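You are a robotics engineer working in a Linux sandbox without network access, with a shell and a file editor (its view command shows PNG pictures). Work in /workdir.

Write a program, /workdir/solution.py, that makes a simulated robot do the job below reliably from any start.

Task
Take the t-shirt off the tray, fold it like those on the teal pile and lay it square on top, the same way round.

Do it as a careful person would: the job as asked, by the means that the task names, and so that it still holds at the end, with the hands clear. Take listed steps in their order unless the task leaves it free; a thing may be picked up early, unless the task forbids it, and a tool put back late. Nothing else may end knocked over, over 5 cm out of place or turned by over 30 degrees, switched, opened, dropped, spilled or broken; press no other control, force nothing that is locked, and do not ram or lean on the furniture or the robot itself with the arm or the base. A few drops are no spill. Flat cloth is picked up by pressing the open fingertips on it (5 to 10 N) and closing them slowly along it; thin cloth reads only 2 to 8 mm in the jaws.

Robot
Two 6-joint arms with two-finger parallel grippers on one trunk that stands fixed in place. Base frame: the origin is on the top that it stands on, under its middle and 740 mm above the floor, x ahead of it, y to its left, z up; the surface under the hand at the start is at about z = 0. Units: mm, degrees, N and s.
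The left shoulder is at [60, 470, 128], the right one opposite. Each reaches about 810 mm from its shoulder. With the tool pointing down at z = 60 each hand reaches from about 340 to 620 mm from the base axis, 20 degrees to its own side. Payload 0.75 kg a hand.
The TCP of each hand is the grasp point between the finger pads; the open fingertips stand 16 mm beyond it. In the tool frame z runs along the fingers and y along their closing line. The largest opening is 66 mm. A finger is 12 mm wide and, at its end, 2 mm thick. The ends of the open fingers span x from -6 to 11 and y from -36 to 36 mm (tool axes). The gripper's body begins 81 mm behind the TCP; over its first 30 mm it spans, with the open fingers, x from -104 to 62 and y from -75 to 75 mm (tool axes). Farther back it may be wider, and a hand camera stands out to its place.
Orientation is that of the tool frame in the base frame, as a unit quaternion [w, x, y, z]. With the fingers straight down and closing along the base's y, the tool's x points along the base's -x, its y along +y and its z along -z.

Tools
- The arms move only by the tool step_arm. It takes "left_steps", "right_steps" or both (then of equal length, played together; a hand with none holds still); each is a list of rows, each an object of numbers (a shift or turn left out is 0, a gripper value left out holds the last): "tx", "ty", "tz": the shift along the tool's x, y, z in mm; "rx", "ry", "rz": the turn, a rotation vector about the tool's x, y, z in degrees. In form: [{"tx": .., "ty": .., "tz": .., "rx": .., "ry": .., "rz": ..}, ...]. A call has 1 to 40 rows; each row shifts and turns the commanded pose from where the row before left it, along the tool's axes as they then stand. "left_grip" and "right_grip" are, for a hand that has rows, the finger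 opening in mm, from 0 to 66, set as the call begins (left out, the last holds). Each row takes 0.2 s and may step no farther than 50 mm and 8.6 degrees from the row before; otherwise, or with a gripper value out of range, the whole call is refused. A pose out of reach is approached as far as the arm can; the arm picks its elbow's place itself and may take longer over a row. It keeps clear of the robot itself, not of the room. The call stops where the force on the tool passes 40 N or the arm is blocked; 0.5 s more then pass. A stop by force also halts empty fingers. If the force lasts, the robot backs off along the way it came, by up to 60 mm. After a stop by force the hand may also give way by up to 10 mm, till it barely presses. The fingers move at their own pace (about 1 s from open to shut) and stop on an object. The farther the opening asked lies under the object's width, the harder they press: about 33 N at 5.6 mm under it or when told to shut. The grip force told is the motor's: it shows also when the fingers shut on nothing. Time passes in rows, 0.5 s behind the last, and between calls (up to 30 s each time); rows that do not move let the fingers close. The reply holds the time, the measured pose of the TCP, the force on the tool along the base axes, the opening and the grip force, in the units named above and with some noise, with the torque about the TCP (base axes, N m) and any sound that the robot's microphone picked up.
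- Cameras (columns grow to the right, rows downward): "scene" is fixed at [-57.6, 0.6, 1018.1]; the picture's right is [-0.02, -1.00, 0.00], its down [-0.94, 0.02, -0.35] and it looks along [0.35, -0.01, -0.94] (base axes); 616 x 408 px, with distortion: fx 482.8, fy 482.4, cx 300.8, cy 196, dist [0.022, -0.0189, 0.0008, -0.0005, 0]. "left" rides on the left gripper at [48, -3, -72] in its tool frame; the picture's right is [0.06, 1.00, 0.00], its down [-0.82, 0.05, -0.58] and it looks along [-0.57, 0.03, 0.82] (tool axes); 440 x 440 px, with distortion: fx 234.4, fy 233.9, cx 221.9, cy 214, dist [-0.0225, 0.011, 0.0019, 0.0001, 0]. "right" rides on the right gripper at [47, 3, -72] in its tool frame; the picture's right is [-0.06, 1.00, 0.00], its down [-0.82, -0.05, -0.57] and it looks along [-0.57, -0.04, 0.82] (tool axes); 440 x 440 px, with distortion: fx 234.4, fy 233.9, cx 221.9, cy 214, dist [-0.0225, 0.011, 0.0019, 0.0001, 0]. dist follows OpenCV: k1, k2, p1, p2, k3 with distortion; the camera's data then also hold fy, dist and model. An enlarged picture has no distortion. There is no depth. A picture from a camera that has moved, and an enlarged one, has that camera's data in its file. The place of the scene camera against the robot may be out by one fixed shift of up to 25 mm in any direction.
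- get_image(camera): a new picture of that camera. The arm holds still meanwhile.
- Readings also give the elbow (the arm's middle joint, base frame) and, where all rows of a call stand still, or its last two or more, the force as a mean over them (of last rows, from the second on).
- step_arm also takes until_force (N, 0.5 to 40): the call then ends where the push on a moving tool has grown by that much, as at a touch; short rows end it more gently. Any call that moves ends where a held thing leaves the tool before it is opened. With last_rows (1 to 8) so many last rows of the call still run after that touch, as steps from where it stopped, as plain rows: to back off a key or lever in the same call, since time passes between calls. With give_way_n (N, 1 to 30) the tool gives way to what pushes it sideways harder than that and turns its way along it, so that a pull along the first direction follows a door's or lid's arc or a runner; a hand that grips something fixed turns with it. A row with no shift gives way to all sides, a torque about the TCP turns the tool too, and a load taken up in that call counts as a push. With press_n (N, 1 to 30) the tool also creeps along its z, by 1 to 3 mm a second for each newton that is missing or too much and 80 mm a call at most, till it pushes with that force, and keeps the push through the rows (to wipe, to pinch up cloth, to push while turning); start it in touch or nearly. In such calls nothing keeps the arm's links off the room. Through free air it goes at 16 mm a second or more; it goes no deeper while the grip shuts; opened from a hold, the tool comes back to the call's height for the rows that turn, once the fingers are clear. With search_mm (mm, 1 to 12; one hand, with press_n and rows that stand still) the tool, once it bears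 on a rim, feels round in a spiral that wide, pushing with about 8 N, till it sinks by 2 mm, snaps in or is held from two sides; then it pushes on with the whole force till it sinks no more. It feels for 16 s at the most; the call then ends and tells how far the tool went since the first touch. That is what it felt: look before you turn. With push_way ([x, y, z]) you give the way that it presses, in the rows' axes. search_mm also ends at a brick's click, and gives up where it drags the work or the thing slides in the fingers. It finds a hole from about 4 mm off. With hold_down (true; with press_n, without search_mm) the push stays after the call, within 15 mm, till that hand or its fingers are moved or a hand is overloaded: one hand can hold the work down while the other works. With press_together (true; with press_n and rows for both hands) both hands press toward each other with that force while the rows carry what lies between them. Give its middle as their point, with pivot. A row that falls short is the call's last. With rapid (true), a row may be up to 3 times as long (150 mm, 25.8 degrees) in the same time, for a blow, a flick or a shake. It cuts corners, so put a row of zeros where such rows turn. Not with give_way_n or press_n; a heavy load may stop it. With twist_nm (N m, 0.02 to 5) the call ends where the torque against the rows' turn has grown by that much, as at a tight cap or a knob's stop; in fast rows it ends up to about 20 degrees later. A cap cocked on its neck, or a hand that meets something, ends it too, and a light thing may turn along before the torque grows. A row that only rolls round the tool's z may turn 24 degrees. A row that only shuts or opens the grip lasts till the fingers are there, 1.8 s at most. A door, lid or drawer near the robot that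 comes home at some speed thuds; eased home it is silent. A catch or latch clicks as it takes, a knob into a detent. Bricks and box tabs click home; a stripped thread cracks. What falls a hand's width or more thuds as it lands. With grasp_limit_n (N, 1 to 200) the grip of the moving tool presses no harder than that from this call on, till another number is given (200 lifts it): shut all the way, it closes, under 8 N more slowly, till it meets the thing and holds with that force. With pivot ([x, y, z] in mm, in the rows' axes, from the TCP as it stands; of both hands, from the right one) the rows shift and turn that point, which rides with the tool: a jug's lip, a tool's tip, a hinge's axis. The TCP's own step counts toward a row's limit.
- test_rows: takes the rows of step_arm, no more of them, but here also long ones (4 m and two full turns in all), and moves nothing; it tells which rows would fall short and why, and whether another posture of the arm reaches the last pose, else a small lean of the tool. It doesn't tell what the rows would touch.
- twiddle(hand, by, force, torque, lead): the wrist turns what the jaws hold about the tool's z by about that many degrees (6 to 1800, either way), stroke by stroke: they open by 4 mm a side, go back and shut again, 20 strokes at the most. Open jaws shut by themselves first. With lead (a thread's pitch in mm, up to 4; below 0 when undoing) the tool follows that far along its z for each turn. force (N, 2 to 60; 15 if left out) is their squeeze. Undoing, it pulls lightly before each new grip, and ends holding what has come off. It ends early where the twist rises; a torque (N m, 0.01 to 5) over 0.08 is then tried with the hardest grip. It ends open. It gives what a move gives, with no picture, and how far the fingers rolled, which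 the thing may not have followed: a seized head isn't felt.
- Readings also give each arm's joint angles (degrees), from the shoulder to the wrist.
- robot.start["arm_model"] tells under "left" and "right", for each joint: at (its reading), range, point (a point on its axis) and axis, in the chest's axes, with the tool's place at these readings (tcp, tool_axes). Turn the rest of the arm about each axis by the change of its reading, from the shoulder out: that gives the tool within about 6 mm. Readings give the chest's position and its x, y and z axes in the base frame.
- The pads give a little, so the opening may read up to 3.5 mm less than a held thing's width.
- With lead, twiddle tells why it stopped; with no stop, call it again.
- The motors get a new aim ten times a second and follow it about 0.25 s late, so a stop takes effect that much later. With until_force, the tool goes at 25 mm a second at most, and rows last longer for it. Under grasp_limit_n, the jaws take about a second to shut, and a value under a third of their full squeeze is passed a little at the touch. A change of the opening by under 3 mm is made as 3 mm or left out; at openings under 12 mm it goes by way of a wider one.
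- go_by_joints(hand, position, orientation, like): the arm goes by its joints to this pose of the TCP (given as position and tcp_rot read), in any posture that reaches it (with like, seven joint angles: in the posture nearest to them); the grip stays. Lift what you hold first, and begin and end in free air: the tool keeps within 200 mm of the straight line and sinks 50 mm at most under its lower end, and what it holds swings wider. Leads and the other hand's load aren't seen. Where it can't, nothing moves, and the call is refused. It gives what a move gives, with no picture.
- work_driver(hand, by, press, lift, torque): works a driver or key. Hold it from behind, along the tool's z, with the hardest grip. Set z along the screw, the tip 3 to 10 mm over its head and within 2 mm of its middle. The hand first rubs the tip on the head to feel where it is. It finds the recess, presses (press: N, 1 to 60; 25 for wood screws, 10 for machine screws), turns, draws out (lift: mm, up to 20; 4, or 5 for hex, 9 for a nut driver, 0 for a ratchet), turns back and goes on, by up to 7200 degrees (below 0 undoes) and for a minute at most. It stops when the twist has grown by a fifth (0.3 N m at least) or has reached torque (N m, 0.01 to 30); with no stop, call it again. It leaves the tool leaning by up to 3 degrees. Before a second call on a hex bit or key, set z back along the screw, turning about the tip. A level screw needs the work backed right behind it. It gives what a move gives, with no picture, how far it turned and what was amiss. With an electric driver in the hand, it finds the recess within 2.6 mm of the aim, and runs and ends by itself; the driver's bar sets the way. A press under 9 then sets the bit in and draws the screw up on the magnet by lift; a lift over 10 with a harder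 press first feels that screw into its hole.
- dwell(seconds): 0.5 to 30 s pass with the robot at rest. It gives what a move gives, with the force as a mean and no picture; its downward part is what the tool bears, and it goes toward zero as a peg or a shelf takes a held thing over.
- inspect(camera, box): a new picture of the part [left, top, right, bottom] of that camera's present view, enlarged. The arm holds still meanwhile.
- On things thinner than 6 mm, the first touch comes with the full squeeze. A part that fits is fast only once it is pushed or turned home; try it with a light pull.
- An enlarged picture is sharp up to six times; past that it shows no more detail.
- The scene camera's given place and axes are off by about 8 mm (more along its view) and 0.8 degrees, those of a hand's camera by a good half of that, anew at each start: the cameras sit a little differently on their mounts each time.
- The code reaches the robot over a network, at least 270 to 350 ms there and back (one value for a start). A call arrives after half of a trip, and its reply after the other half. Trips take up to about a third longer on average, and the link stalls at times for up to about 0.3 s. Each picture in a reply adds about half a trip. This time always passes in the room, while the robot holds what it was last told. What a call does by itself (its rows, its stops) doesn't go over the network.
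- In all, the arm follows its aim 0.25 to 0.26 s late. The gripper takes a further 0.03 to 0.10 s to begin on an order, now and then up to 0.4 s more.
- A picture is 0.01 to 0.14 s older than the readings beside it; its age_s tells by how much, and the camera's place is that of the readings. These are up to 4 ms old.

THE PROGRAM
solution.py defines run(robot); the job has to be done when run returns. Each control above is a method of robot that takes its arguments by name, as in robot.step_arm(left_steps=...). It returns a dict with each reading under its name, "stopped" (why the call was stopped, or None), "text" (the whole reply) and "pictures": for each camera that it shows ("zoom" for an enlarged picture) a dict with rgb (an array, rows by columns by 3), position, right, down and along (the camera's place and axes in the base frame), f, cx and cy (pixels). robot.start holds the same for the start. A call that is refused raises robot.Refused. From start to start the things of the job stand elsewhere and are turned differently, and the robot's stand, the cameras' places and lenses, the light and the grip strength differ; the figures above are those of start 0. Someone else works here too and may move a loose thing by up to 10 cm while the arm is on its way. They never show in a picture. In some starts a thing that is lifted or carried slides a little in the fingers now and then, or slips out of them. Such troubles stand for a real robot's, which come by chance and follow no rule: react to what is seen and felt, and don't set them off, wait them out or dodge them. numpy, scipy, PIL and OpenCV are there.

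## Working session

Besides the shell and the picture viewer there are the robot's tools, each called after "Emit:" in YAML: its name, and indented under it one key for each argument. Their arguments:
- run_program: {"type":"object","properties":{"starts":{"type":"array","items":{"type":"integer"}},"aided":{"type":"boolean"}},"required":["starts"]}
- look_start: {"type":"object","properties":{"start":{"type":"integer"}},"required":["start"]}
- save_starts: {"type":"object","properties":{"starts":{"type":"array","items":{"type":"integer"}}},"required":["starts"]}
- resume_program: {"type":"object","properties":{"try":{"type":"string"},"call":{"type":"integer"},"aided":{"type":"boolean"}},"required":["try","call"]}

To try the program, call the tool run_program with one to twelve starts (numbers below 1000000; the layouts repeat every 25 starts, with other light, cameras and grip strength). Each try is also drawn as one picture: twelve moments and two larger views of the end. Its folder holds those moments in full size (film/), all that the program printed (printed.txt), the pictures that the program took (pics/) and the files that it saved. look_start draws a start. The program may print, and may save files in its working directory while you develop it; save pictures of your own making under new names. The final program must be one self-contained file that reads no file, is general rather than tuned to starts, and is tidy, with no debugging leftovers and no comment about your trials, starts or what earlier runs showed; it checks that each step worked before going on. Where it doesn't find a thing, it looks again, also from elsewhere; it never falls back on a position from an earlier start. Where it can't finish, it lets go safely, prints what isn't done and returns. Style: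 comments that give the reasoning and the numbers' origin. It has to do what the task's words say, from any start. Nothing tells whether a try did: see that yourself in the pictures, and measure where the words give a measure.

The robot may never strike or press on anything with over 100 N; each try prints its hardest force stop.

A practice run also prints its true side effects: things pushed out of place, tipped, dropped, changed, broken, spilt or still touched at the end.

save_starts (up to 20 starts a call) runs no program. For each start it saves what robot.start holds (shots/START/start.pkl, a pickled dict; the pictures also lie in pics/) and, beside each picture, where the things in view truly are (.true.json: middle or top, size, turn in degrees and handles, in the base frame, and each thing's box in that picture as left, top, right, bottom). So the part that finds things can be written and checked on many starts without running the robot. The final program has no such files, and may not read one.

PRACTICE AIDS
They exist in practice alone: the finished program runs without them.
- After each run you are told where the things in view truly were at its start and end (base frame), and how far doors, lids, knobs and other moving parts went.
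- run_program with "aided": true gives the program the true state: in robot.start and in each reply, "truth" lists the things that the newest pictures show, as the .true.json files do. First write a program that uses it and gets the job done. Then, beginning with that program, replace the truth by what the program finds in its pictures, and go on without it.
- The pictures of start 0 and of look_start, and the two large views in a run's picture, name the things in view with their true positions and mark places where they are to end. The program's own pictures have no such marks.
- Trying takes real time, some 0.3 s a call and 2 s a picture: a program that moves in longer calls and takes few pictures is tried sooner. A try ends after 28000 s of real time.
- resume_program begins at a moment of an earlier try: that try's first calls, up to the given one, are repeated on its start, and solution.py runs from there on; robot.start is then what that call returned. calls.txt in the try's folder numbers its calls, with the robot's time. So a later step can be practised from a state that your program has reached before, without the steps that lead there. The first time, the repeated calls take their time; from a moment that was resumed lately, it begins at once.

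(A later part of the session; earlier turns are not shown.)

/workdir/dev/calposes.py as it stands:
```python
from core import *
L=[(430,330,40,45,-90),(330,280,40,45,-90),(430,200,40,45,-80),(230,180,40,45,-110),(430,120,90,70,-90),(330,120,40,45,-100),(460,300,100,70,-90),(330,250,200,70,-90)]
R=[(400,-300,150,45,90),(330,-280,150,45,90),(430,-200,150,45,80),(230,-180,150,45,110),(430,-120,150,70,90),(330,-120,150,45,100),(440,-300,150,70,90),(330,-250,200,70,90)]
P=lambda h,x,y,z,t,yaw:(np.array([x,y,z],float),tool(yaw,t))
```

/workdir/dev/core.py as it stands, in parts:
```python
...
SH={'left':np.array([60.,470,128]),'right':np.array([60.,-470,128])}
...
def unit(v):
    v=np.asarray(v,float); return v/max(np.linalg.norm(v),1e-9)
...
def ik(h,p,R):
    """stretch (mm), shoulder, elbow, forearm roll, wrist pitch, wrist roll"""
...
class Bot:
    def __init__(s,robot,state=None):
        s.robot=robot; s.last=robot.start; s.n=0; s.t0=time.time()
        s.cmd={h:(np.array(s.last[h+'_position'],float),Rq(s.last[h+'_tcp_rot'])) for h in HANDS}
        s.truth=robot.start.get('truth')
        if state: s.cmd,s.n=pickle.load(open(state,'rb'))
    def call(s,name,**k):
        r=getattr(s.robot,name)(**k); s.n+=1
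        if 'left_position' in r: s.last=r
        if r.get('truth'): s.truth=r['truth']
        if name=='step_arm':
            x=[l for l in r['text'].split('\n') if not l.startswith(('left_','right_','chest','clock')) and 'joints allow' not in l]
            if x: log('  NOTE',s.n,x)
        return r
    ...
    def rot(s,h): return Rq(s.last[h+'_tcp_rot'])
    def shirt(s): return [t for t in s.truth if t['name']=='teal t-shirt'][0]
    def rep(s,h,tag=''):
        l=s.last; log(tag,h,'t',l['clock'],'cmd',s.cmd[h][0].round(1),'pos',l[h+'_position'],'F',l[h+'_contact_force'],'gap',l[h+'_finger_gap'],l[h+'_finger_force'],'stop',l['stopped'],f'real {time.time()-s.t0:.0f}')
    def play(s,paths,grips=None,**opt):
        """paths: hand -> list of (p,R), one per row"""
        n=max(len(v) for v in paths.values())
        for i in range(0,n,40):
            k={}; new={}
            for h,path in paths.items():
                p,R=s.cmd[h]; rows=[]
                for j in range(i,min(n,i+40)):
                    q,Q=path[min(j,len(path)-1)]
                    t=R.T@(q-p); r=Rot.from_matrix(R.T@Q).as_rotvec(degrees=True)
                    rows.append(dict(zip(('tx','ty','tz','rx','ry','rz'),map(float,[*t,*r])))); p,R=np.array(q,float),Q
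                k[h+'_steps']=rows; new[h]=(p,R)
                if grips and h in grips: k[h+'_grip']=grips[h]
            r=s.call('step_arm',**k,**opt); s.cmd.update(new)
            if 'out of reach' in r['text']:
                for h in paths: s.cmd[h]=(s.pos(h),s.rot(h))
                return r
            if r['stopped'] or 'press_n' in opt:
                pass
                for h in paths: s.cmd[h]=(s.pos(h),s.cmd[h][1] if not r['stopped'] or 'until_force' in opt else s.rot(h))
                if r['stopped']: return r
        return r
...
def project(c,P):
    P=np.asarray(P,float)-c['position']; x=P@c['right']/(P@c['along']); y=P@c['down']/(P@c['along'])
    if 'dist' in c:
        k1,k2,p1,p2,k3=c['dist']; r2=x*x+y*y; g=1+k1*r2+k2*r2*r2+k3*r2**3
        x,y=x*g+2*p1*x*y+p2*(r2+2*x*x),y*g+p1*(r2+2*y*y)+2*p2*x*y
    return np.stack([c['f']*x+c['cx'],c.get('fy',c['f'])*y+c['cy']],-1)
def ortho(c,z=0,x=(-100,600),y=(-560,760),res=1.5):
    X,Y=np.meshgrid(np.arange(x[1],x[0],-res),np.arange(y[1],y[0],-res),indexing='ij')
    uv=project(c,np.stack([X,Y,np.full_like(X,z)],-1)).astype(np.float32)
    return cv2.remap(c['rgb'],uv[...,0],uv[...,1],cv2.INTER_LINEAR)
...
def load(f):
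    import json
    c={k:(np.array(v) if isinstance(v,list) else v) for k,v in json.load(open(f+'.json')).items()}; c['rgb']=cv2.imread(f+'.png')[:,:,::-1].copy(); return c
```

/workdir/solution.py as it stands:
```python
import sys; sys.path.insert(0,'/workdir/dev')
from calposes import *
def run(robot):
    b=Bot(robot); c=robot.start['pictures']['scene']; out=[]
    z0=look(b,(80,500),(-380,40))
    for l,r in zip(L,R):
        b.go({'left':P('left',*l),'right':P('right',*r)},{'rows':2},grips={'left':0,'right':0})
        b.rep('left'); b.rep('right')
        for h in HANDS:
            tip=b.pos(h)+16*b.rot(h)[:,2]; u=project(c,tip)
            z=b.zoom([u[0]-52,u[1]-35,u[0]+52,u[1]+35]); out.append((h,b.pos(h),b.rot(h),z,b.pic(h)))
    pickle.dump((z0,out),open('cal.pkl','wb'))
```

```bash
cd /workdir; for s in 13 18 28 22 3 9 1 7 12 15 21 24; do echo $s $(stat -c %y runs/011_start$s/solution.py | cut -c12-19) $(stat -c %y runs/011_start$s/log.txt | cut -c12-19) $(tail -1 runs/011_start$s/log.txt | awk '{print $NF}') $(grep -c NOTE runs/011_start$s/log.txt); done
cat > dev/caltest.py <<'E'
from core import *
from scipy.optimize import least_squares
def tip_px(z,p,R):
    im=cv2.GaussianBlur(z['rgb'],(0,0),1.0).astype(float); v=im.max(2); mn=im.min(2)
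    ref=np.percentile(v,75)
    dark=((v<0.5*ref)&(v-mn<0.38*v+3)).astype(np.uint8)
    dark=cv2.morphologyEx(dark,cv2.MORPH_OPEN,np.ones((3,3),np.uint8))
    n,lab,st,_=cv2.connectedComponentsWithStats(dark); k=1+np.argmax(st[1:,4])
    ys,xs=np.nonzero(lab==k); P=np.stack([xs,ys],1).astype(float)
    a=project(z,p+16*R[:,2]); d=unit(a-project(z,p-20*R[:,2]))
    s=P@d; return P[s>s.max()-2].mean(0)
def moved(c,x):
    Q=Rot.from_rotvec(x[3:6]).as_matrix(); d=dict(c); d['position']=c['position']+x[:3]
    for k in ('right','down','along'): d[k]=Q@c[k]
    return d
if __name__=='__main__':
  ims=[]; allr=[]
  for s in (13,18,28,22,3,9,1,7,12,15,21,24):
    z0,out=pickle.load(open(f'/workdir/runs/011_start{s}/cal.pkl','rb')); row=[]; obs=[]
    for h,p,R,z,hc in out:
        u=tip_px(z,p,R); obs.append((z,p+16*R[:,2]+2.5*R[:,0],u))
        im=z['rgb'].copy(); cv2.drawMarker(im,tuple(int(v) for v in u),(255,0,0),0,40,4); row.append(cv2.resize(im,(115,77),interpolation=cv2.INTER_AREA))
    ims.append(np.hstack(row))
    res=lambda x:np.array([(project(moved(z,x),P)-u)/z['f']*np.linalg.norm(P-z['position']) for z,P,u in obs])
    f=least_squares(lambda x:np.r_[res(x).ravel()/2,x[:3]/17,x[3:]/.012],np.zeros(6),loss='soft_l1',x_scale=[1,1,1,1e-3,1e-3,1e-3])
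    r=res(f.x); allr.append(r); print(s,f.x[:3].round(),np.degrees(f.x[3:]).round(1),np.hypot(*r.T).round().astype(int))
    pickle.dump(f.x,open(f'/workdir/dev/fix{s}.pkl','wb'))
  print(np.median(allr,0).round(1).T)
  cv2.imwrite('/workdir/v.png',np.vstack(ims)[:,:,::-1])
E
cd dev; python3 caltest.py
```

```text
13 14:14:48 14:15:30 41 0
18 14:15:02 14:15:45 42 0
28 14:14:48 14:15:31 42 0
22 14:14:46 14:15:29 42 0
3 14:14:45 14:15:29 43 0
9 14:15:08 14:15:49 39 0
1 14:15:06 14:15:47 40 0
7 14:14:48 14:15:31 42 0
12 14:14:47 14:15:30 41 0
15 14:15:04 14:15:45 40 0
21 14:15:04 14:15:45 39 0
24 14:15:07 14:15:47 39 0
13 [ -3.  -5. -12.] [ 0.2  0.  -0.9] [2 1 1 3 1 2 4 6 6 5 2 4 3 5 3 2]
18 [ 5. -2. -8.] [ 0.2 -0.   0.2] [0 2 1 1 1 2 1 1 1 3 1 2 1 2 2 2]
28 [  8. -24.   2.] [-0.  -0.4 -0.7] [2 1 2 0 3 3 6 7 8 3 3 2 4 2 3 2]
22 [ 12.   1. -15.] [0.  0.4 0.9] [2 1 1 1 3 3 1 4 3 3 2 1 0 1 1 2]
3 [  3. -12.  -8.] [ 0.9  0.3 -0.3] [3 1 1 1 3 3 6 5 8 4 3 2 3 2 3 1]
9 [-4. -8. 28.] [ 0.3  0.  -0. ] [1 2 1 0 3 3 4 2 3 4 3 2 3 1 2 2]
1 [-13.   6.   6.] [0.3 0.  0.2] [1 2 3 1 1 2 5 1 6 1 3 2 6 1 3 2]
7 [-16.  -6.  -6.] [ 0.7 -0.4 -1. ] [ 3  1  2  5  2  1  5  6  8 13  3  2  4 10  3  5]
12 [  7.   0. -11.] [0.1 0.5 0.5] [1 1 3 1 2 2 4 4 6 4 3 2 6 1 5 2]
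15 [ -6.  -4. -16.] [ 1.   0.2 -0.6] [1 1 0 2 0 1 1 6 1 6 1 3 0 4 1 3]
21 [-13. -26. -16.] [ 1.9 -0.5 -0.9] [ 3  2  2  4  3  1  7  6  6 11  5  3  1  9  4  7]
24 [  3.  -2. -15.] [-1.1  0.3  1.7] [ 2  2  3  4  3  3  9  4  8 13  7  5  6  7  4  9]
[[ 0.   0.3  0.6  0.5 -1.2  1.1 -0.4  2.3 -0.8  1.2 -0.5  1.6 -0.1 -1.1
   0.2 -1.3]
 [ 1.2  0.8  0.2  0.1  0.8  0.9 -1.2 -0.6 -0.9  1.  -0.9  0.6 -0.3 -0.3
  -0.6 -1.2]]
```

View /workdir/v.png

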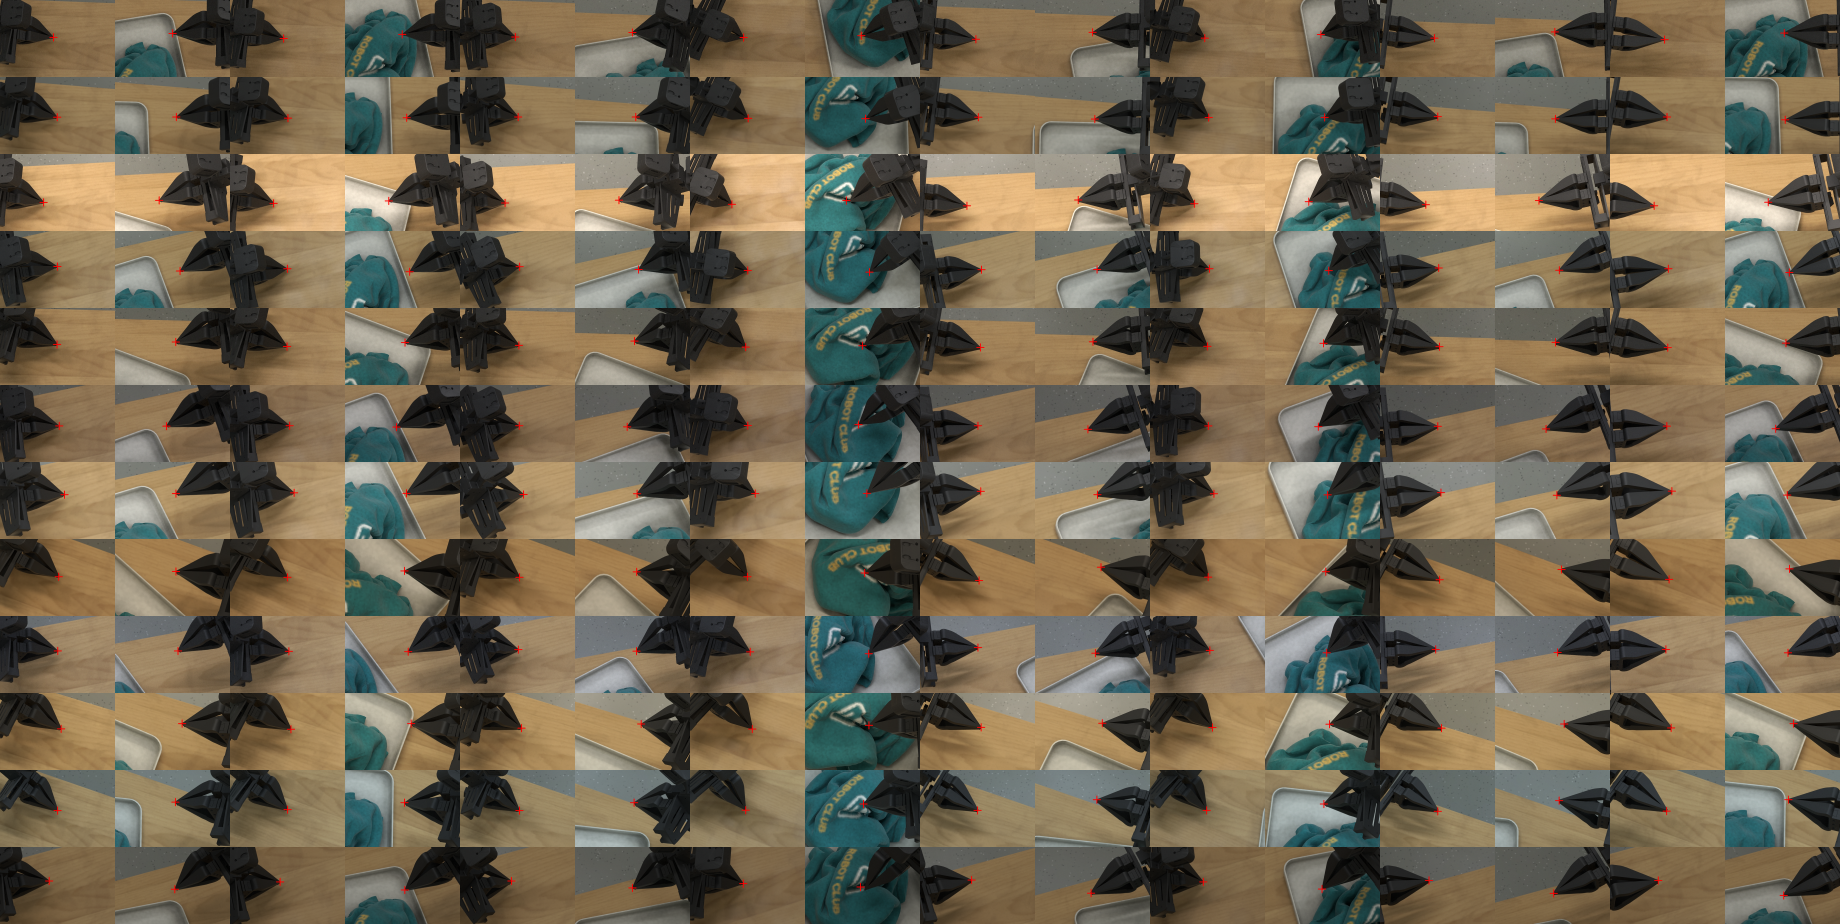

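```bash
cd /workdir/dev; cat >> core.py <<'E'
def joint_frames(h,p,R):
    """points on and directions of the six axes"""
    k=ik(h,p,R); w=np.asarray(p,float)-200*R[:,2]; e=unit((w-SH[h])*[1,1,0]); n=np.cross([0,0,1.],e); f=unit(w-k['elbow'])
    return [(SH[h],np.array([0,0,1.])),(SH[h],n),(k['elbow'],n),(w,f),(w,unit(np.cross(f,R[:,2]))),(w,R[:,2])]
def bent(h,p,R,off):
    fr=joint_frames(h,p,R); dp=sum(o*np.cross(a,p-c) for o,(c,a) in zip(off,fr)); dr=sum(o*a for o,(c,a) in zip(off,fr))
    return p+dp,Rot.from_rotvec(dr).as_matrix()@R
E
cat > caltest2.py <<'E'
from caltest import *
allr=[]
for s in (13,18,28,22,3,9,1,7,12,15,21,24):
    z0,out=pickle.load(open(f'/workdir/runs/011_start{s}/cal.pkl','rb')); obs=[]
    for h,p,R,z,hc in out:
        P=p+16*R[:,2]+2.5*R[:,0]
        J=np.array([np.cross(a,P-c) for c,a in joint_frames(h,p,R)]).T
        obs.append((h,z,P,J,tip_px(z,p,R)))
    res=lambda x:np.array([(project(moved(z,x),P+J@(x[6:12] if h=='left' else x[12:]))-u)/z['f']*np.linalg.norm(P-z['position']) for h,z,P,J,u in obs])
    sg=np.radians([.5,.5,.5,2,2,2]*2)
    f=least_squares(lambda x:np.r_[res(x).ravel()/1,x[:3]/17,x[3:6]/.012,x[6:]/sg],np.zeros(18),x_scale=[1]*3+[1e-3]*15)
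    r=res(f.x); allr.append(r); print(s,f.x[:3].round(),np.degrees(f.x[3:6]).round(1),np.degrees(f.x[6:11]).round(1),np.degrees(f.x[12:17]).round(1),np.hypot(*r.T).round().astype(int))
    pickle.dump(f.x,open(f'/workdir/dev/fix{s}.pkl','wb'))
print(np.median(allr,0).round(1).T)
E
python3 caltest2.py
```

```text
13 [  6.  -0. -11.] [-0.2  0.4  0.1] [-0.3 -0.1 -0.2  1.5 -0. ] [-0.1 -0.4 -0.4  1.8 -0.6] [0 1 0 1 1 1 0 0 0 0 0 0 0 1 0 1]
18 [  5.  -2. -13.] [ 0.3 -0.2  0.2] [ 0.1  0.1 -0.1 -0.6 -0.2] [ 0.6 -0.1 -0.1 -0.7 -1.4] [0 1 1 0 1 1 1 1 0 1 0 0 1 1 1 0]
28 [ 13. -14.  -2.] [-0.9 -0.3  0.3] [-0.7 -0.  -0.3  2.   0.3] [ 0.4 -0.  -0.6  0.5 -0.9] [1 0 1 1 1 1 1 3 1 1 0 2 0 1 1 1]
22 [  7.  -1. -21.] [0.1 0.2 0.4] [-0.9 -0.1 -0.6  0.7 -0.2] [-0.  -0.5 -0.1 -0.9  1.5] [0 1 0 1 1 2 1 1 1 1 1 0 1 1 0 1]
3 [ 10.  -2. -14.] [0.  0.6 0.6] [-0.8  0.  -0.2  2.   0.3] [ 0.7 -0.6 -0.4  0.7 -0.4] [0 0 1 0 1 1 1 2 1 1 0 2 1 0 1 1]
9 [ -5. -11.  18.] [ 0.4 -0.1 -0.1] [-0.1 -0.1 -0.4 -0.8  1.4] [ 0.7 -0.2 -0.2 -0.9 -0.4] [0 1 1 1 1 1 1 0 0 0 1 0 1 1 1 1]
1 [-8.  4.  6.] [ 0.4 -0.1 -0.2] [ 0.8  0.1 -0.2 -2.9  1.3] [ 0.1 -0.3 -0.2  0.1 -0.6] [1 2 1 1 1 2 1 1 0 2 0 0 1 2 1 1]
7 [-4.  3. -1.] [-0.2  0.1  0. ] [-0.6  0.  -0.2  1.9  0.3] [-1.1 -0.4 -0.   3.7  1.3] [0 1 0 1 1 1 1 1 1 1 1 1 0 1 0 0]
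12 [  6.  -8. -17.] [ 0.7  0.2 -0. ] [ 0.5 -0.1 -0.3 -1.6  1.5] [ 0.5 -0.3 -0.1 -0.8  0.1] [1 1 1 1 1 1 1 1 1 0 0 0 2 1 1 1]
15 [ 4.  1. -9.] [0.5 0.3 0. ] [ 0.5 -0.2  0.1 -0.6 -0.4] [-0.3 -0.1 -0.   2.4 -1.8] [1 1 0 1 1 1 0 1 1 1 0 0 0 1 0 0]
21 [-3. -4. -7.] [ 0.3 -0.   0.4] [-0.1 -0.1 -0.2  1.9  2.4] [-0.5 -0.2 -0.4  3.6  1. ] [1 0 0 1 1 1 0 1 1 1 0 0 1 1 0 1]
24 [ 11. -14. -14.] [0.  0.  0.5] [ 0.4 -0.4 -0.5 -2.8 -1. ] [ 0.6  0.4 -0.5 -3.3 -1.7] [0 1 1 1 1 2 1 4 1 0 1 2 1 1 1 3]
[[-0.3  0.5 -0.2  0.5 -0.4  0.9  0.3 -0.5  0.1  0.  -0.1 -0.1  0.3 -0.6
   0.2 -0.5]
 [-0.1  0.3 -0.2 -0.1  0.9  0.8 -0.4 -0.2  0.2  0.3  0.2 -0.2 -0.4 -0.7
   0.4 -0.6]]
```

```bash
cd /workdir/dev; cat > col.py <<'E'
from caltest import *
import json
T=[];W=[];Y=[];F=[]
for s in range(88):
    d=pickle.load(open(f'/workdir/shots/{s}/start.pkl','rb')); c=d['pictures']['scene']; im=cv2.blur(c['rgb'],(3,3)).astype(float)
    t=json.load(open(f'/workdir/shots/{s}/pics/000_scene.true.json'))['things'][0]
    def at(p,r=8):
        u=project(c,p).astype(int); return np.median(im[max(u[1]-r,0):u[1]+r,max(u[0]-r,0):u[0]+r].reshape(-1,3),0)
    T.append(at(np.array(t['centre'])+[-40,0,40])); W.append(at([120,30,0],5))
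T=np.array(T);W=np.array(W)
for n,A in (('teal',T),('wood',W)):
    print(n,np.nanpercentile(A,[0,50,100],axis=0).round().tolist(),'lnG/R',np.nanpercentile(np.log(A[:,1]/A[:,0]),[0,5,50,95,100]).round(2),'lnB/R',np.nanpercentile(np.log(A[:,2]/A[:,0]),[0,5,50,95,100]).round(2))
print(np.nanpercentile(np.log(T/W),[0,5,50,95,100],axis=0).round(2))
ims=[]
for s in (13,28,7,24):
    z0,out=pickle.load(open(f'/workdir/runs/011_start{s}/cal.pkl','rb')); x=pickle.load(open(f'fix{s}.pkl','rb'))
    k=dict(x=(50,520),y=(-430,30),res=1.0); im=ortho(moved(z0,x),z=22,**k)
    t=[t for t in json.load(open(f'/workdir/shots/{s}/pics/000_scene.true.json'))['things'] if 'tray' in t['name']][0]
    a=np.radians(t['yaw']); e=np.array([np.cos(a),np.sin(a)]); n=np.array([-e[1],e[0]])
    P=np.array([t['centre'][:2]+i*130*e+j*165*n for i,j in((1,1),(1,-1),(-1,-1),(-1,1))])
    cv2.polylines(im,[np.int32(np.stack([30-P[:,1],520-P[:,0]],1).round())],True,(255,0,0),1); ims.append(im)
cv2.imwrite('/workdir/v.png',np.hstack(ims)[:,:,::-1])
E
python3 col.py 2>/dev/null
```

```text
teal [[26.0, 59.0, 56.0], [37.0, 80.0, 78.0], [76.0, 142.0, 140.0]] lnG/R [0.3  0.42 0.78 0.9  0.93] lnB/R [0.15 0.36 0.75 0.96 1.01]
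wood [[114.0, 94.0, 63.0], [152.0, 121.0, 85.0], [244.0, 202.0, 150.0]] lnG/R [-0.34 -0.27 -0.2  -0.14 -0.1 ] lnB/R [-0.79 -0.68 -0.55 -0.43 -0.35]
[[-1.59 -0.8  -0.53]
 [-1.54 -0.6  -0.28]
 [-1.42 -0.42 -0.09]
 [-1.01 -0.34  0.03]
 [-0.82 -0.26  0.08]]
```

View /workdir/v.png

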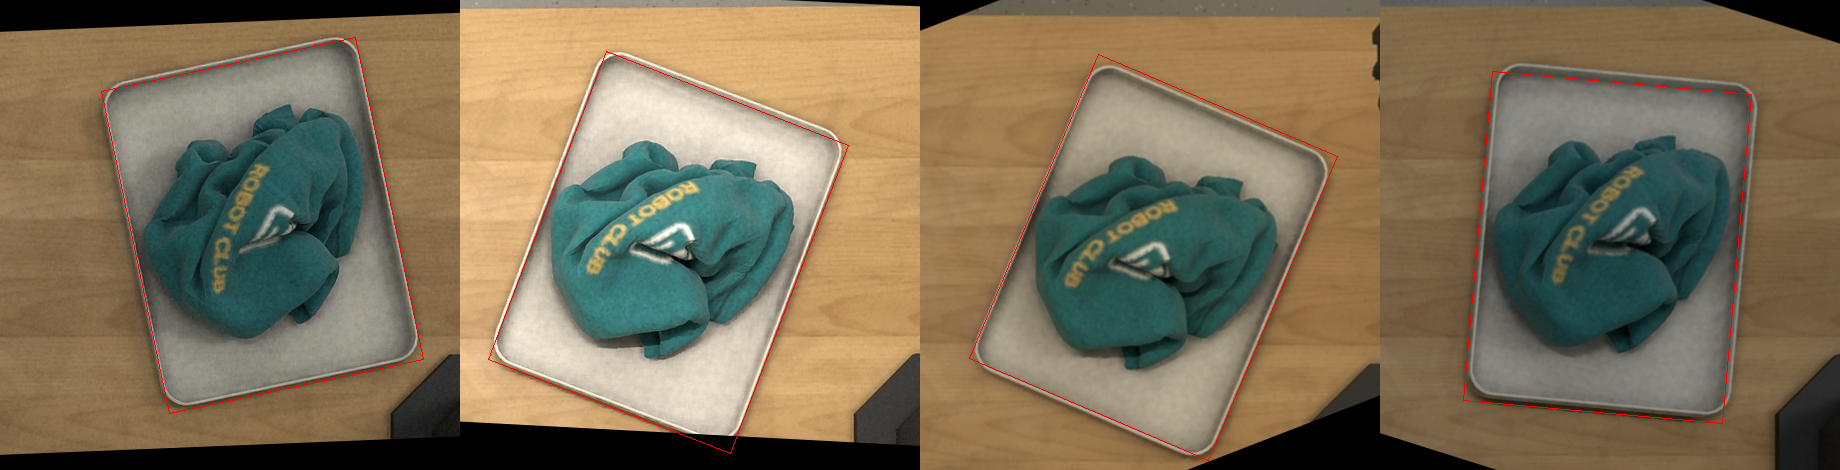

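```bash
cd /workdir/dev; cat > base.py <<'E'
import cv2
import numpy as np
from scipy import ndimage
from scipy.optimize import least_squares
from scipy.spatial.transform import Rotation

HANDS = ("left", "right")
SIDE = {"left": 1.0, "right": -1.0}
OTHER = {"left": "right", "right": "left"}
UP = np.array([0.0, 0.0, 1.0])
SHOULDER = {"left": np.array([60.0, 470.0, 128.0]), "right": np.array([60.0, -470.0, 128.0])}
UPPER_ARM, FOREARM, WRIST_TO_TCP = 306.0, 300.0, 200.0
TIP = np.array([2.5, 0.0, 16.0])


def note(*what):
    pass


def show(name, view, *marks, **more):
    pass


class Trouble(Exception):
    """A step did not work; the caller lets go, looks again and retries."""


def unit(v):
    v = np.asarray(v, float)
    return v / max(np.linalg.norm(v), 1e-9)


def dist(a, b):
    return float(np.linalg.norm(np.asarray(a, float) - b))


def heading(v):
    return float(np.degrees(np.arctan2(v[1], v[0])))


def way(angle):
    return np.array([np.cos(np.radians(angle)), np.sin(np.radians(angle))])


def wrap(angle, period=360.0):
    return (angle + period / 2) % period - period / 2


def at(xy, z):
    return np.array([xy[0], xy[1], z], float)


def turn(vector):
    return Rotation.from_rotvec(vector).as_matrix()


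def tool(yaw, tilt=0.0):
    return turn(UP * np.radians(yaw)) @ turn([0, -np.radians(tilt), 0]) @ np.diag([-1.0, 1.0, -1.0])


def bearing(hand, point):
    return heading(np.asarray(point, float)[:2] - SHOULDER[hand][:2])


def posture(hand, tcp, rot):
    wrist = tcp - WRIST_TO_TCP * rot[:, 2]
    span = wrist - SHOULDER[hand]
    stretch = np.linalg.norm(span)
    out = unit(span * [1, 1, 0])
    d = min(stretch, UPPER_ARM + FOREARM - 0.1)
    rise = np.arctan2(span[2], span @ out) + np.arccos((UPPER_ARM**2 + d * d - FOREARM**2) / (2 * UPPER_ARM * d))
    elbow = SHOULDER[hand] + UPPER_ARM * (np.cos(rise) * out + np.sin(rise) * UP)
    fore, across = unit(wrist - elbow), np.cross(UP, out)
    axes = [(SHOULDER[hand], UP), (SHOULDER[hand], across), (elbow, across),
            (wrist, fore), (wrist, unit(np.cross(fore, rot[:, 2]))), (wrist, rot[:, 2])]
    return stretch, np.degrees(np.arccos(np.clip(fore @ rot[:, 2], -1, 1))), axes


def offset_pose(hand, tcp, rot, offsets):
    axes = posture(hand, tcp, rot)[2]
    shift = sum(o * np.cross(axis, tcp - point) for o, (point, axis) in zip(offsets, axes))
    return tcp + shift, turn(sum(o * axis for o, (_, axis) in zip(offsets, axes))) @ rot


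def reaches(hand, tip, rot):
    stretch, bend, _ = posture(hand, tip - rot @ TIP, rot)
    return stretch < 588 and bend < 118


def leaned(hand, tip, rot):
    if reaches(hand, tip, rot):
        return rot
    axis = -np.cross(UP, unit((tip - SHOULDER[hand]) * [1, 1, 0]))
    for lean in np.arange(2.0, 100.0, 2.0):
        if reaches(hand, tip, turn(axis * np.radians(lean)) @ rot):
            lean = next(a for a in np.arange(lean - 1.75, lean + 0.1, 0.25)
                        if reaches(hand, tip, turn(axis * np.radians(a)) @ rot))
            return turn(axis * np.radians(lean)) @ rot
    raise Trouble(f"the {hand} hand can't reach {np.round(tip)}")


def pinch_pose(hand, xy, yaw, least_tilt=0.0, hover=70.0):
    """Level fingertips, closing across yaw (or as near to that as the reach allows)."""
    out = bearing(hand, xy)
    off = wrap(yaw - out, 180)
    for share in np.linspace(1, 0, 11):
        for tilt in np.arange(least_tilt, 43, 3.0):
            rot = tool(out + off * share, tilt)
            if reaches(hand, at(xy, hover), rot):
                return rot
    return None


def project(cam, points):
    p = np.asarray(points, float) - cam["position"]
    depth = np.maximum(p @ cam["along"], 1.0)
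    x, y = p @ cam["right"] / depth, p @ cam["down"] / depth
    if "dist" in cam:
        k1, k2, p1, p2, k3 = cam["dist"]
        r2 = np.minimum(x * x + y * y, 4.0)
        g = 1 + k1 * r2 + k2 * r2**2 + k3 * r2**3
        x, y = x * g + 2 * p1 * x * y + p2 * (r2 + 2 * x * x), y * g + p1 * (r2 + 2 * y * y) + 2 * p2 * x * y
    return np.stack([cam["f"] * x + cam["cx"], cam.get("fy", cam["f"]) * y + cam["cy"]], -1)


def shifted(cam, error):
    rot = turn(error[3:6])
    return dict(cam, position=cam["position"] + error[:3], **{k: rot @ cam[k] for k in ("right", "down", "along")})


def fingertip_pixel(cam, tcp, rot):
    image = cv2.GaussianBlur(cam["rgb"], (0, 0), 1.0).astype(float)
    high, low = image.max(2), image.min(2)
    dark = (high < 0.5 * np.percentile(high, 75)) & (high - low < 0.38 * high + 3)
    dark = largest(ndimage.binary_opening(dark, np.ones((3, 3))))
    if dark.sum() < 500:
        return None
    pixels = np.argwhere(dark)[:, ::-1].astype(float)
    along = pixels @ unit(project(cam, tcp + 16 * rot[:, 2]) - project(cam, tcp - 20 * rot[:, 2]))
    return pixels[along > along.max() - 2].mean(0)


def largest(mask):
    labels, count = ndimage.label(mask)
    if count == 0:
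        return mask
    return labels == 1 + np.argmax(np.bincount(labels.ravel())[1:])


class View:
    """Pictures redrawn from straight above on a level plane, one pixel a millimetre."""

    def __init__(self, cams, z, xs, ys, white):
        self.x0, self.y0 = xs[1], ys[1]
        self.x, self.y = np.meshgrid(np.arange(xs[1], xs[0], -1.0), np.arange(ys[1], ys[0], -1.0), indexing="ij")
        grid = np.stack([self.x, self.y, np.full_like(self.x, z)], -1)
        self.rgb = np.zeros(grid.shape, np.float32)
        self.seen = np.zeros(self.x.shape, bool)
        for cam in cams:
            uv = project(cam, grid).astype(np.float32)
            rows, cols = cam["rgb"].shape[:2]
            new = (uv[..., 0] > 1) & (uv[..., 0] < cols - 2) & (uv[..., 1] > 1) & (uv[..., 1] < rows - 2) & ~self.seen
            self.rgb[new] = cv2.remap(cam["rgb"], uv[..., 0], uv[..., 1], cv2.INTER_LINEAR)[new] / white
            self.seen |= new
        self.soft = cv2.GaussianBlur(self.rgb, (0, 0), 1.2) + 0.01
        r, g, b = np.moveaxis(self.soft, 2, 0)
        self.teal = (g > 1.25 * r) & (b > 1.15 * r) & self.seen

    def xy(self, pixels):
        pixels = np.asarray(pixels, float)
        return np.stack([self.x0 - pixels[..., 1], self.y0 - pixels[..., 0]], -1)

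    def px(self, xy):
        xy = np.asarray(xy, float)
        return np.stack([self.y0 - xy[..., 1], self.x0 - xy[..., 0]], -1)

    def points(self, mask):
        return np.stack([self.x[mask], self.y[mask]], -1)

    def outline(self, mask):
        found = cv2.findContours(mask.astype(np.uint8), cv2.RETR_EXTERNAL, cv2.CHAIN_APPROX_NONE)[0]
        return self.xy(max(found, key=len)[:, 0])


class Rig:
    def __init__(self, robot):
        self.robot = robot
        self.now = robot.start
        self.scene = robot.start["pictures"]["scene"]
        self.scene_error = np.zeros(6)
        self.offsets = {h: np.zeros(6) for h in HANDS}
        self.white = np.ones(3)
        self.aim, self.goal = {}, {}
        for hand in HANDS:
            self.adopt(hand)

    def call(self, name, **arguments):
        reply = getattr(self.robot, name)(**arguments)
        if "left_position" in reply:
            self.now = reply
        return reply

    def read(self, hand):
        w, x, y, z = self.now[hand + "_tcp_rot"]
        return np.array(self.now[hand + "_position"], float), Rotation.from_quat([x, y, z, w]).as_matrix()

    def where(self, hand):
        tcp, rot = offset_pose(hand, *self.read(hand), self.offsets[hand])
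        return tcp + rot @ TIP, rot

    def adopt(self, hand):
        self.aim[hand], self.goal[hand] = self.read(hand), self.where(hand)

    def tip(self, hand):
        return self.goal[hand][0].copy()

    def gap(self, hand):
        return self.now[hand + "_finger_gap"]

    def plan(self, legs, step):
        hands = [h for h in HANDS if any(h in leg for leg in legs)]
        last, paths = dict(self.goal), {h: [] for h in hands}
        for leg in legs:
            ends = {}
            for h in hands:
                tip, rot = leg.get(h, last[h])
                ends[h] = np.array(tip, float), last[h][1] if rot is None else rot

            def poses(share):
                found = {}
                for h in hands:
                    (p, rot), (q, end) = last[h], ends[h]
                    tip = p + (q - p) * share
                    rot = leaned(h, tip, rot @ turn(Rotation.from_matrix(rot.T @ end).as_rotvec() * share))
                    found[h] = offset_pose(h, tip - rot @ TIP, rot, -self.offsets[h])
                return found

            def cost(a, b):
                return max(max(dist(a[h][0], b[h][0]) / leg.get("step", step),
                               Rotation.from_matrix(a[h][1].T @ b[h][1]).magnitude() / np.radians(7.5)) for h in hands)

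            shares = np.linspace(0, 1, 21)
            samples = [poses(s) for s in shares]
            spent = np.cumsum([0] + [cost(a, b) + 1e-6 for a, b in zip(samples, samples[1:])])
            count = max(leg.get("rows", 1), int(np.ceil(spent[-1] - 1e-3)))
            for share in np.interp(np.linspace(0, spent[-1], count + 1)[1:], spent, shares):
                for h, pose in poses(share).items():
                    paths[h].append(pose)
            last.update(ends)
        return paths, last

    def move(self, *legs, grip=None, step=45.0, **options):
        legs = ({h: self.goal[h] for h in grip or ()} | legs[0],) + legs[1:] if legs else ({h: self.goal[h] for h in grip},)
        paths, ends = self.plan(legs, step)
        rows = {h: [] for h in paths}
        aim = dict(self.aim)
        for poses in zip(*paths.values()):
            parts = max(int(np.ceil(max(dist(aim[h][0], p) / 49.5, Rotation.from_matrix(aim[h][1].T @ r).magnitude()
                                        / np.radians(8.5), 0.1))) for h, (p, r) in zip(paths, poses))
            for h, (p, r) in zip(paths, poses):
                here, rot = aim[h]
                spin = Rotation.from_matrix(rot.T @ r).as_rotvec() / parts
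                for _ in range(parts):
                    values = np.r_[rot.T @ (p - here) / parts, np.degrees(spin)]
                    rows[h].append(dict(zip(("tx", "ty", "tz", "rx", "ry", "rz"), map(float, values))))
                    rot = rot @ turn(spin)
                aim[h] = p, r
        for first in range(0, len(next(iter(rows.values()))), 40):
            reply = self.call("step_arm", **{h + "_steps": r[first:first + 40] for h, r in rows.items()},
                              **{h + "_grip": float(g) for h, g in (grip or {}).items()}, **options)
            if reply["stopped"] or "out of reach" in reply["text"]:
                for h in paths:
                    self.adopt(h)
                raise Trouble(reply["stopped"] or "an arm fell short of its way")
        self.aim, self.goal = aim, ends

    def zoom(self, points):
        uv = project(shifted(self.scene, self.scene_error), points)
        size = self.scene["rgb"].shape[1::-1]
        low, high = np.clip(uv.min(0), 0, size), np.clip(uv.max(0), 0, size)
        if (high - low).min() < 20:
            return None
        return self.call("inspect", camera="scene", box=[int(v) for v in (*low, *high)])["pictures"]["zoom"]

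    def look(self, xs=(-20, 640), ys=(-400, 470), z=4.0, tiles=1):
        cams = []
        for y0, y1 in zip(np.linspace(*ys, tiles + 1), np.linspace(*ys, tiles + 1)[1:]):
            cams.append(self.zoom([[x, y, z] for x in xs for y in (y0, y1)]))
        return View([shifted(c, self.scene_error) for c in cams if c], z, xs, ys, self.white)

    def calibrate(self):
        seen = []
        for x, y, z, tilt, yaw in ((400, 300, 40, 45, 90), (330, 150, 40, 45, 100), (230, 180, 40, 45, 110), (430, 120, 90, 70, 90),
                                   (440, 300, 100, 70, 90), (330, 250, 200, 70, 90)):
            self.move({h: ([x, SIDE[h] * y, z if h == "left" else max(z, 150)], tool(-SIDE[h] * yaw, tilt)) for h in HANDS},
                      {"rows": 1}, grip={h: 0 for h in HANDS})
            for h in HANDS:
                tcp, rot = self.read(h)
                tip = tcp + rot @ TIP
                cam = self.zoom([tip + [a, b, 0] for a in (-60, 60) for b in (-60, 60)])
                pixel = fingertip_pixel(cam, tcp, rot) if cam else None
                if pixel is not None:
                    lever = np.array([np.cross(axis, tip - point) for point, axis in posture(h, tcp, rot)[2]]).T
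                    seen.append((HANDS.index(h), cam, tip, lever, pixel))

        def misses(e):
            return np.array([(project(shifted(cam, e), tip + lever @ e[6 + 6 * i:12 + 6 * i]) - pixel)
                             * dist(tip, cam["position"]) / cam["f"] for i, cam, tip, lever, pixel in seen])

        spread = np.r_[[15.0] * 3, np.radians([0.6] * 3 + [0.5, 0.5, 0.5, 2, 2, 2] * 2)]
        fit = least_squares(lambda e: np.r_[misses(e).ravel(), e / spread], np.zeros(18), x_scale=spread, loss="soft_l1", f_scale=2.0)
        self.scene_error, self.offsets = fit.x[:6], {"left": fit.x[6:12], "right": fit.x[12:]}
        note("calibration", np.hypot(*misses(fit.x).T).round(1))
        for h in HANDS:
            self.goal[h] = self.where(h)
E
cat > dbg.py <<'E'
"""development hooks: logging, drawings, checkpoints"""
import os,time,pickle,glob,numpy as np,cv2
T0=time.time(); CUR=[None]
np.set_printoptions(precision=1,suppress=True,linewidth=200)
def start_no(): return int(os.getcwd().split('start')[-1].split('_')[0])
def note(*a):
    r=CUR[0]
    with open('log.txt','a') as f: print(f"[{r.n} {r.now['clock']:.0f}s {time.time()-T0:.0f}r]" if r else '',*a,file=f)
def show(name,view,*marks,lines=(),mask=None):
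    os.makedirs('dbg',exist_ok=True); r=CUR[0]; stem=f'dbg/{r.n:03d}_{name}'
    im=view.rgb*(110/max(np.median(view.rgb[view.seen]),1e-3)); im=np.clip(im,0,255).astype(np.uint8).copy()
    pickle.dump(dict(rgb=np.clip(view.rgb*(1 if view.rgb.max()>20 else 100),0,255).astype(np.uint8),x0=view.x0,y0=view.y0,truth=r.truth,tips={h:r.tip(h) for h in r.goal},scale=1 if view.rgb.max()>20 else 100),open(stem+'.pkl','wb'))
    P=lambda p:tuple(int(v) for v in view.px(np.asarray(p,float)[:2]))
    for a in range(-100,700,100):
        for b in range(-600,900,100): cv2.drawMarker(im,P([a,b]),(255,255,255) if b else (0,0,0),0,6)
    if mask is not None: cv2.drawContours(im,cv2.findContours(mask.astype(np.uint8),cv2.RETR_EXTERNAL,1)[0],-1,(255,0,255),1)
    for l in lines: cv2.polylines(im,[np.int32(view.px(np.asarray(l)[:,:2]).round())],True,(255,255,0),1)
    for m in marks: cv2.circle(im,P(m),7,(255,0,0),2)
    for t in r.truth or []:
        if t['name']=='teal t-shirt':
            for s,p in zip('HHSSN',t['own_corners']+[t['neck']]):
                if p[2]<70: cv2.putText(im,s,(P(p)[0]-6,P(p)[1]+6),0,.6,(255,255,255),2)
    cv2.imwrite(stem+'.png',im[:,:,::-1])
def hook(*mods):
    for m in mods: m.note=note; m.show=show
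    Rig=mods[0].Rig; old=Rig.call; init=Rig.__init__
    def __init__(s,robot):
        s.n=0; s.truth=robot.start.get('truth'); CUR[0]=s; init(s,robot)
    def call(s,name,**k):
        r=old(s,name,**k); s.n+=1
        if r.get('truth'): s.truth=r['truth']
        if name=='step_arm':
            x=[l for l in r['text'].split('\n') if not l.startswith(('left_','right_','chest','clock')) and 'joints allow' not in l]
            note('  ',*[f"{h[0]} {s.where(h)[0]} F{np.array(r[h+'_contact_force'])} g{r[h+'_finger_gap']}/{r[h+'_finger_force']:.0f}" for h in ('left','right') if h+'_steps' in k],*x)
        return r
    Rig.__init__=__init__; Rig.call=call
def save(s,name):
    d={k:v for k,v in s.__dict__.items() if k!='robot'}; pickle.dump(d,open(f'st_{s.n}.pkl','wb')); note('CK',name,'call',s.n,truth(s))
def restore(cls,robot,path):
    s=cls.__new__(cls); s.__dict__.update(pickle.load(open(path,'rb'))); s.robot=robot; CUR[0]=s
    if 'left_position' in robot.start: s.now=robot.start
    return s
def truth(s):
    t=[t for t in s.truth or [] if t['name']=='teal t-shirt']
    return str({k:t[0].get(k) for k in ('own_corners','neck','lies_open','top_z')}).replace('.0','') if t else ''
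E
cat > job.py <<'E'
from base import *

PARK = {h: ([300.0, SIDE[h] * 520, 240.0], tool(0)) for h in HANDS}


class Job(Rig):
    def park(self, hands=HANDS, **k):
        self.move({h: (at(self.tip(h), max(self.tip(h)[2], 90)), None) for h in hands}, {h: PARK[h] for h in hands}, **k)

    def cloth(self, view):
        mask = ndimage.binary_opening(view.teal & (view.y < 455), np.ones((3, 3)))
        return ndimage.binary_fill_holes(largest(ndimage.binary_closing(mask, np.ones((5, 5)))))

    def pinch(self, spots, opening=44, floor=0.0, tilt=0.0, hover=70.0):
        rots = {h: pinch_pose(h, xy, yaw, tilt) for h, (xy, yaw) in spots.items()}
        if any(r is None for r in rots.values()):
            raise Trouble("out of reach")
        self.move({h: (at(self.tip(h), max(self.tip(h)[2], hover)), None) for h in spots},
                  {h: (at(spots[h][0], hover), rots[h]) for h in spots},
                  {h: (at(spots[h][0], floor + 15), rots[h]) for h in spots} | {"step": 30},
                  {h: (at(spots[h][0], floor - 3), rots[h]) for h in spots} | {"step": 9}, grip={h: opening for h in spots})
        self.move(grip={h: 0 for h in spots})
        if any(self.gap(h) < 1.0 for h in spots):
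            raise Trouble("the pinch took no cloth")

    def find_tray(self):
        view = self.look((40, 560), (-450, 90), z=20)
        r, g, b = np.moveaxis(view.soft, 2, 0)
        wood = np.median(view.soft[view.seen], 0)
        wood = np.median(view.soft[(r > 1.25 * b) & view.seen], 0)
        grey = (b / r > 1.22 * wood[2] / wood[0]) & (b > 0.9 * wood[2]) & view.seen
        mask = largest(ndimage.binary_opening(ndimage.binary_fill_holes(grey | view.teal) & (view.x < 515), np.ones((9, 9))))
        box = view.xy(cv2.boxPoints(cv2.minAreaRect(view.px(view.outline(mask)).astype(np.float32))))
        a, b = sorted((box[1] - box[0], box[2] - box[1]), key=np.linalg.norm)
        show("tray", view, lines=[box])
        note("tray", box.mean(0), wrap(heading(b), 180), np.linalg.norm(a), np.linalg.norm(b))
        return box.mean(0), wrap(heading(b), 180), np.linalg.norm(a)

    def slide_tray(self, start, *stops):
        def rim(centre, angle, z):
            return at(centre - way(angle + 90) * (self.tray_width / 2 - 3), z), tool(angle)
        self.move({"right": rim(*start, 90)}, {"right": rim(*start, 9), "step": 25}, grip={"right": 40})
        self.move(grip={"right": 0})
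        self.move(*[{"right": rim(*s, 11)} for s in stops], step=30)
        self.move(grip={"right": 30})
        self.move({"right": rim(*stops[-1], 120)})

    def off_tray(self):
        view = self.look()
        centre = view.points(self.cloth(view)).mean(0)
        show("heap", view, centre)
        self.pinch({"right": (centre - [15, 0], 50)}, opening=60, floor=35, hover=120)
        rot = self.goal["right"][1]
        self.move({"right": (at(centre, 420), rot)}, {"right": ([420, 90, 380], None)}, {"right": ([420, 90, 300], None)},
                  {"right": ([150, 160, 60], None)})
        self.move(grip={"right": 50})
        self.park(["right"])

    def far_end(self, view, mask, direction):
        pts = view.points(mask)
        along = pts @ direction
        end = pts[along > along.max() - 4].mean(0)
        near = pts[np.linalg.norm(pts - end, axis=1) < 45]
        inward = unit(near.mean(0) - end)
        return end + 16 * inward, heading(inward)

    def hang_and_lay(self, h, length):
        s = SIDE[h]
        rot = tool(-s * 50)
        here = self.tip(h)
        self.move({h: (at(here, 150), None)}, {h: ([320, s * 130, length + 25], rot)}, {"rows": 2},
                  {h: ([320, s * 100, length - 20], rot)}, {h: ([320, s * 200, length - 130], rot)}, {h: ([320, s * 400, length - 330], rot)})
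        view = self.look()
        spot = self.far_end(view, self.cloth(view), np.array([0, -s]))
        show("line", view, spot[0], mask=self.cloth(view))
        return spot
E
cat > ../solution.py <<'E'
import sys; sys.path.insert(0,'/workdir/dev')
import base,job,dbg
from job import *
dbg.hook(base,job)
def run(robot):
    j=Job(robot); j.calibrate(); j.park(grip={h:50 for h in HANDS}); dbg.save(j,'cal')
    j.off_tray(); dbg.save(j,'off')
    c,a,j.tray_width=j.find_tray(); j.tray=(c,a)
    j.slide_tray((c,a),(np.array([365,c[1]-40]),0),(np.array([365,-475]),0)); j.park(['right']); dbg.save(j,'tray')
    view=j.look(); spot=j.far_end(view,j.cloth(view),unit([270,-70])); dbg.show('first',view,spot[0])
    j.pinch({'left':spot}); spot=j.hang_and_lay('left',535); dbg.save(j,'line')
    j.pinch({'right':spot})
    W=lambda x,z,w:{h:([x,SIDE[h]*w,z],tool(-SIDE[h]*60)) for h in HANDS}
    j.move({'right':(at(j.tip('right'),120),None)},W(420,390,240),{'rows':2}); j.look(); dbg.save(j,'diag')
    j.move(W(420,340,245),W(170,100,245)); view=j.look(); dbg.show('diag',view); dbg.save(j,'diaglaid')
E
cd /workdir; python3 - <<'E'
import sys; sys.path.insert(0,'/workdir/dev')
import pickle, job, base, numpy as np
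class Fake:
    start=pickle.load(open('/workdir/shots/0/start.pkl','rb'))
    def step_arm(s,**k): print({a:(len(v) if isinstance(v,list) else v) for a,v in k.items()}); return dict(s.start)
j=job.Job(Fake()); j.park(); j.move(grip={'left':0}); j.move({'left':([320,130,560],base.tool(-50))},{'rows':2})
E
```

```text
{'left_steps': 6, 'right_steps': 6}
{'left_steps': 1, 'left_grip': 0.0}
{'left_steps': 16}
```

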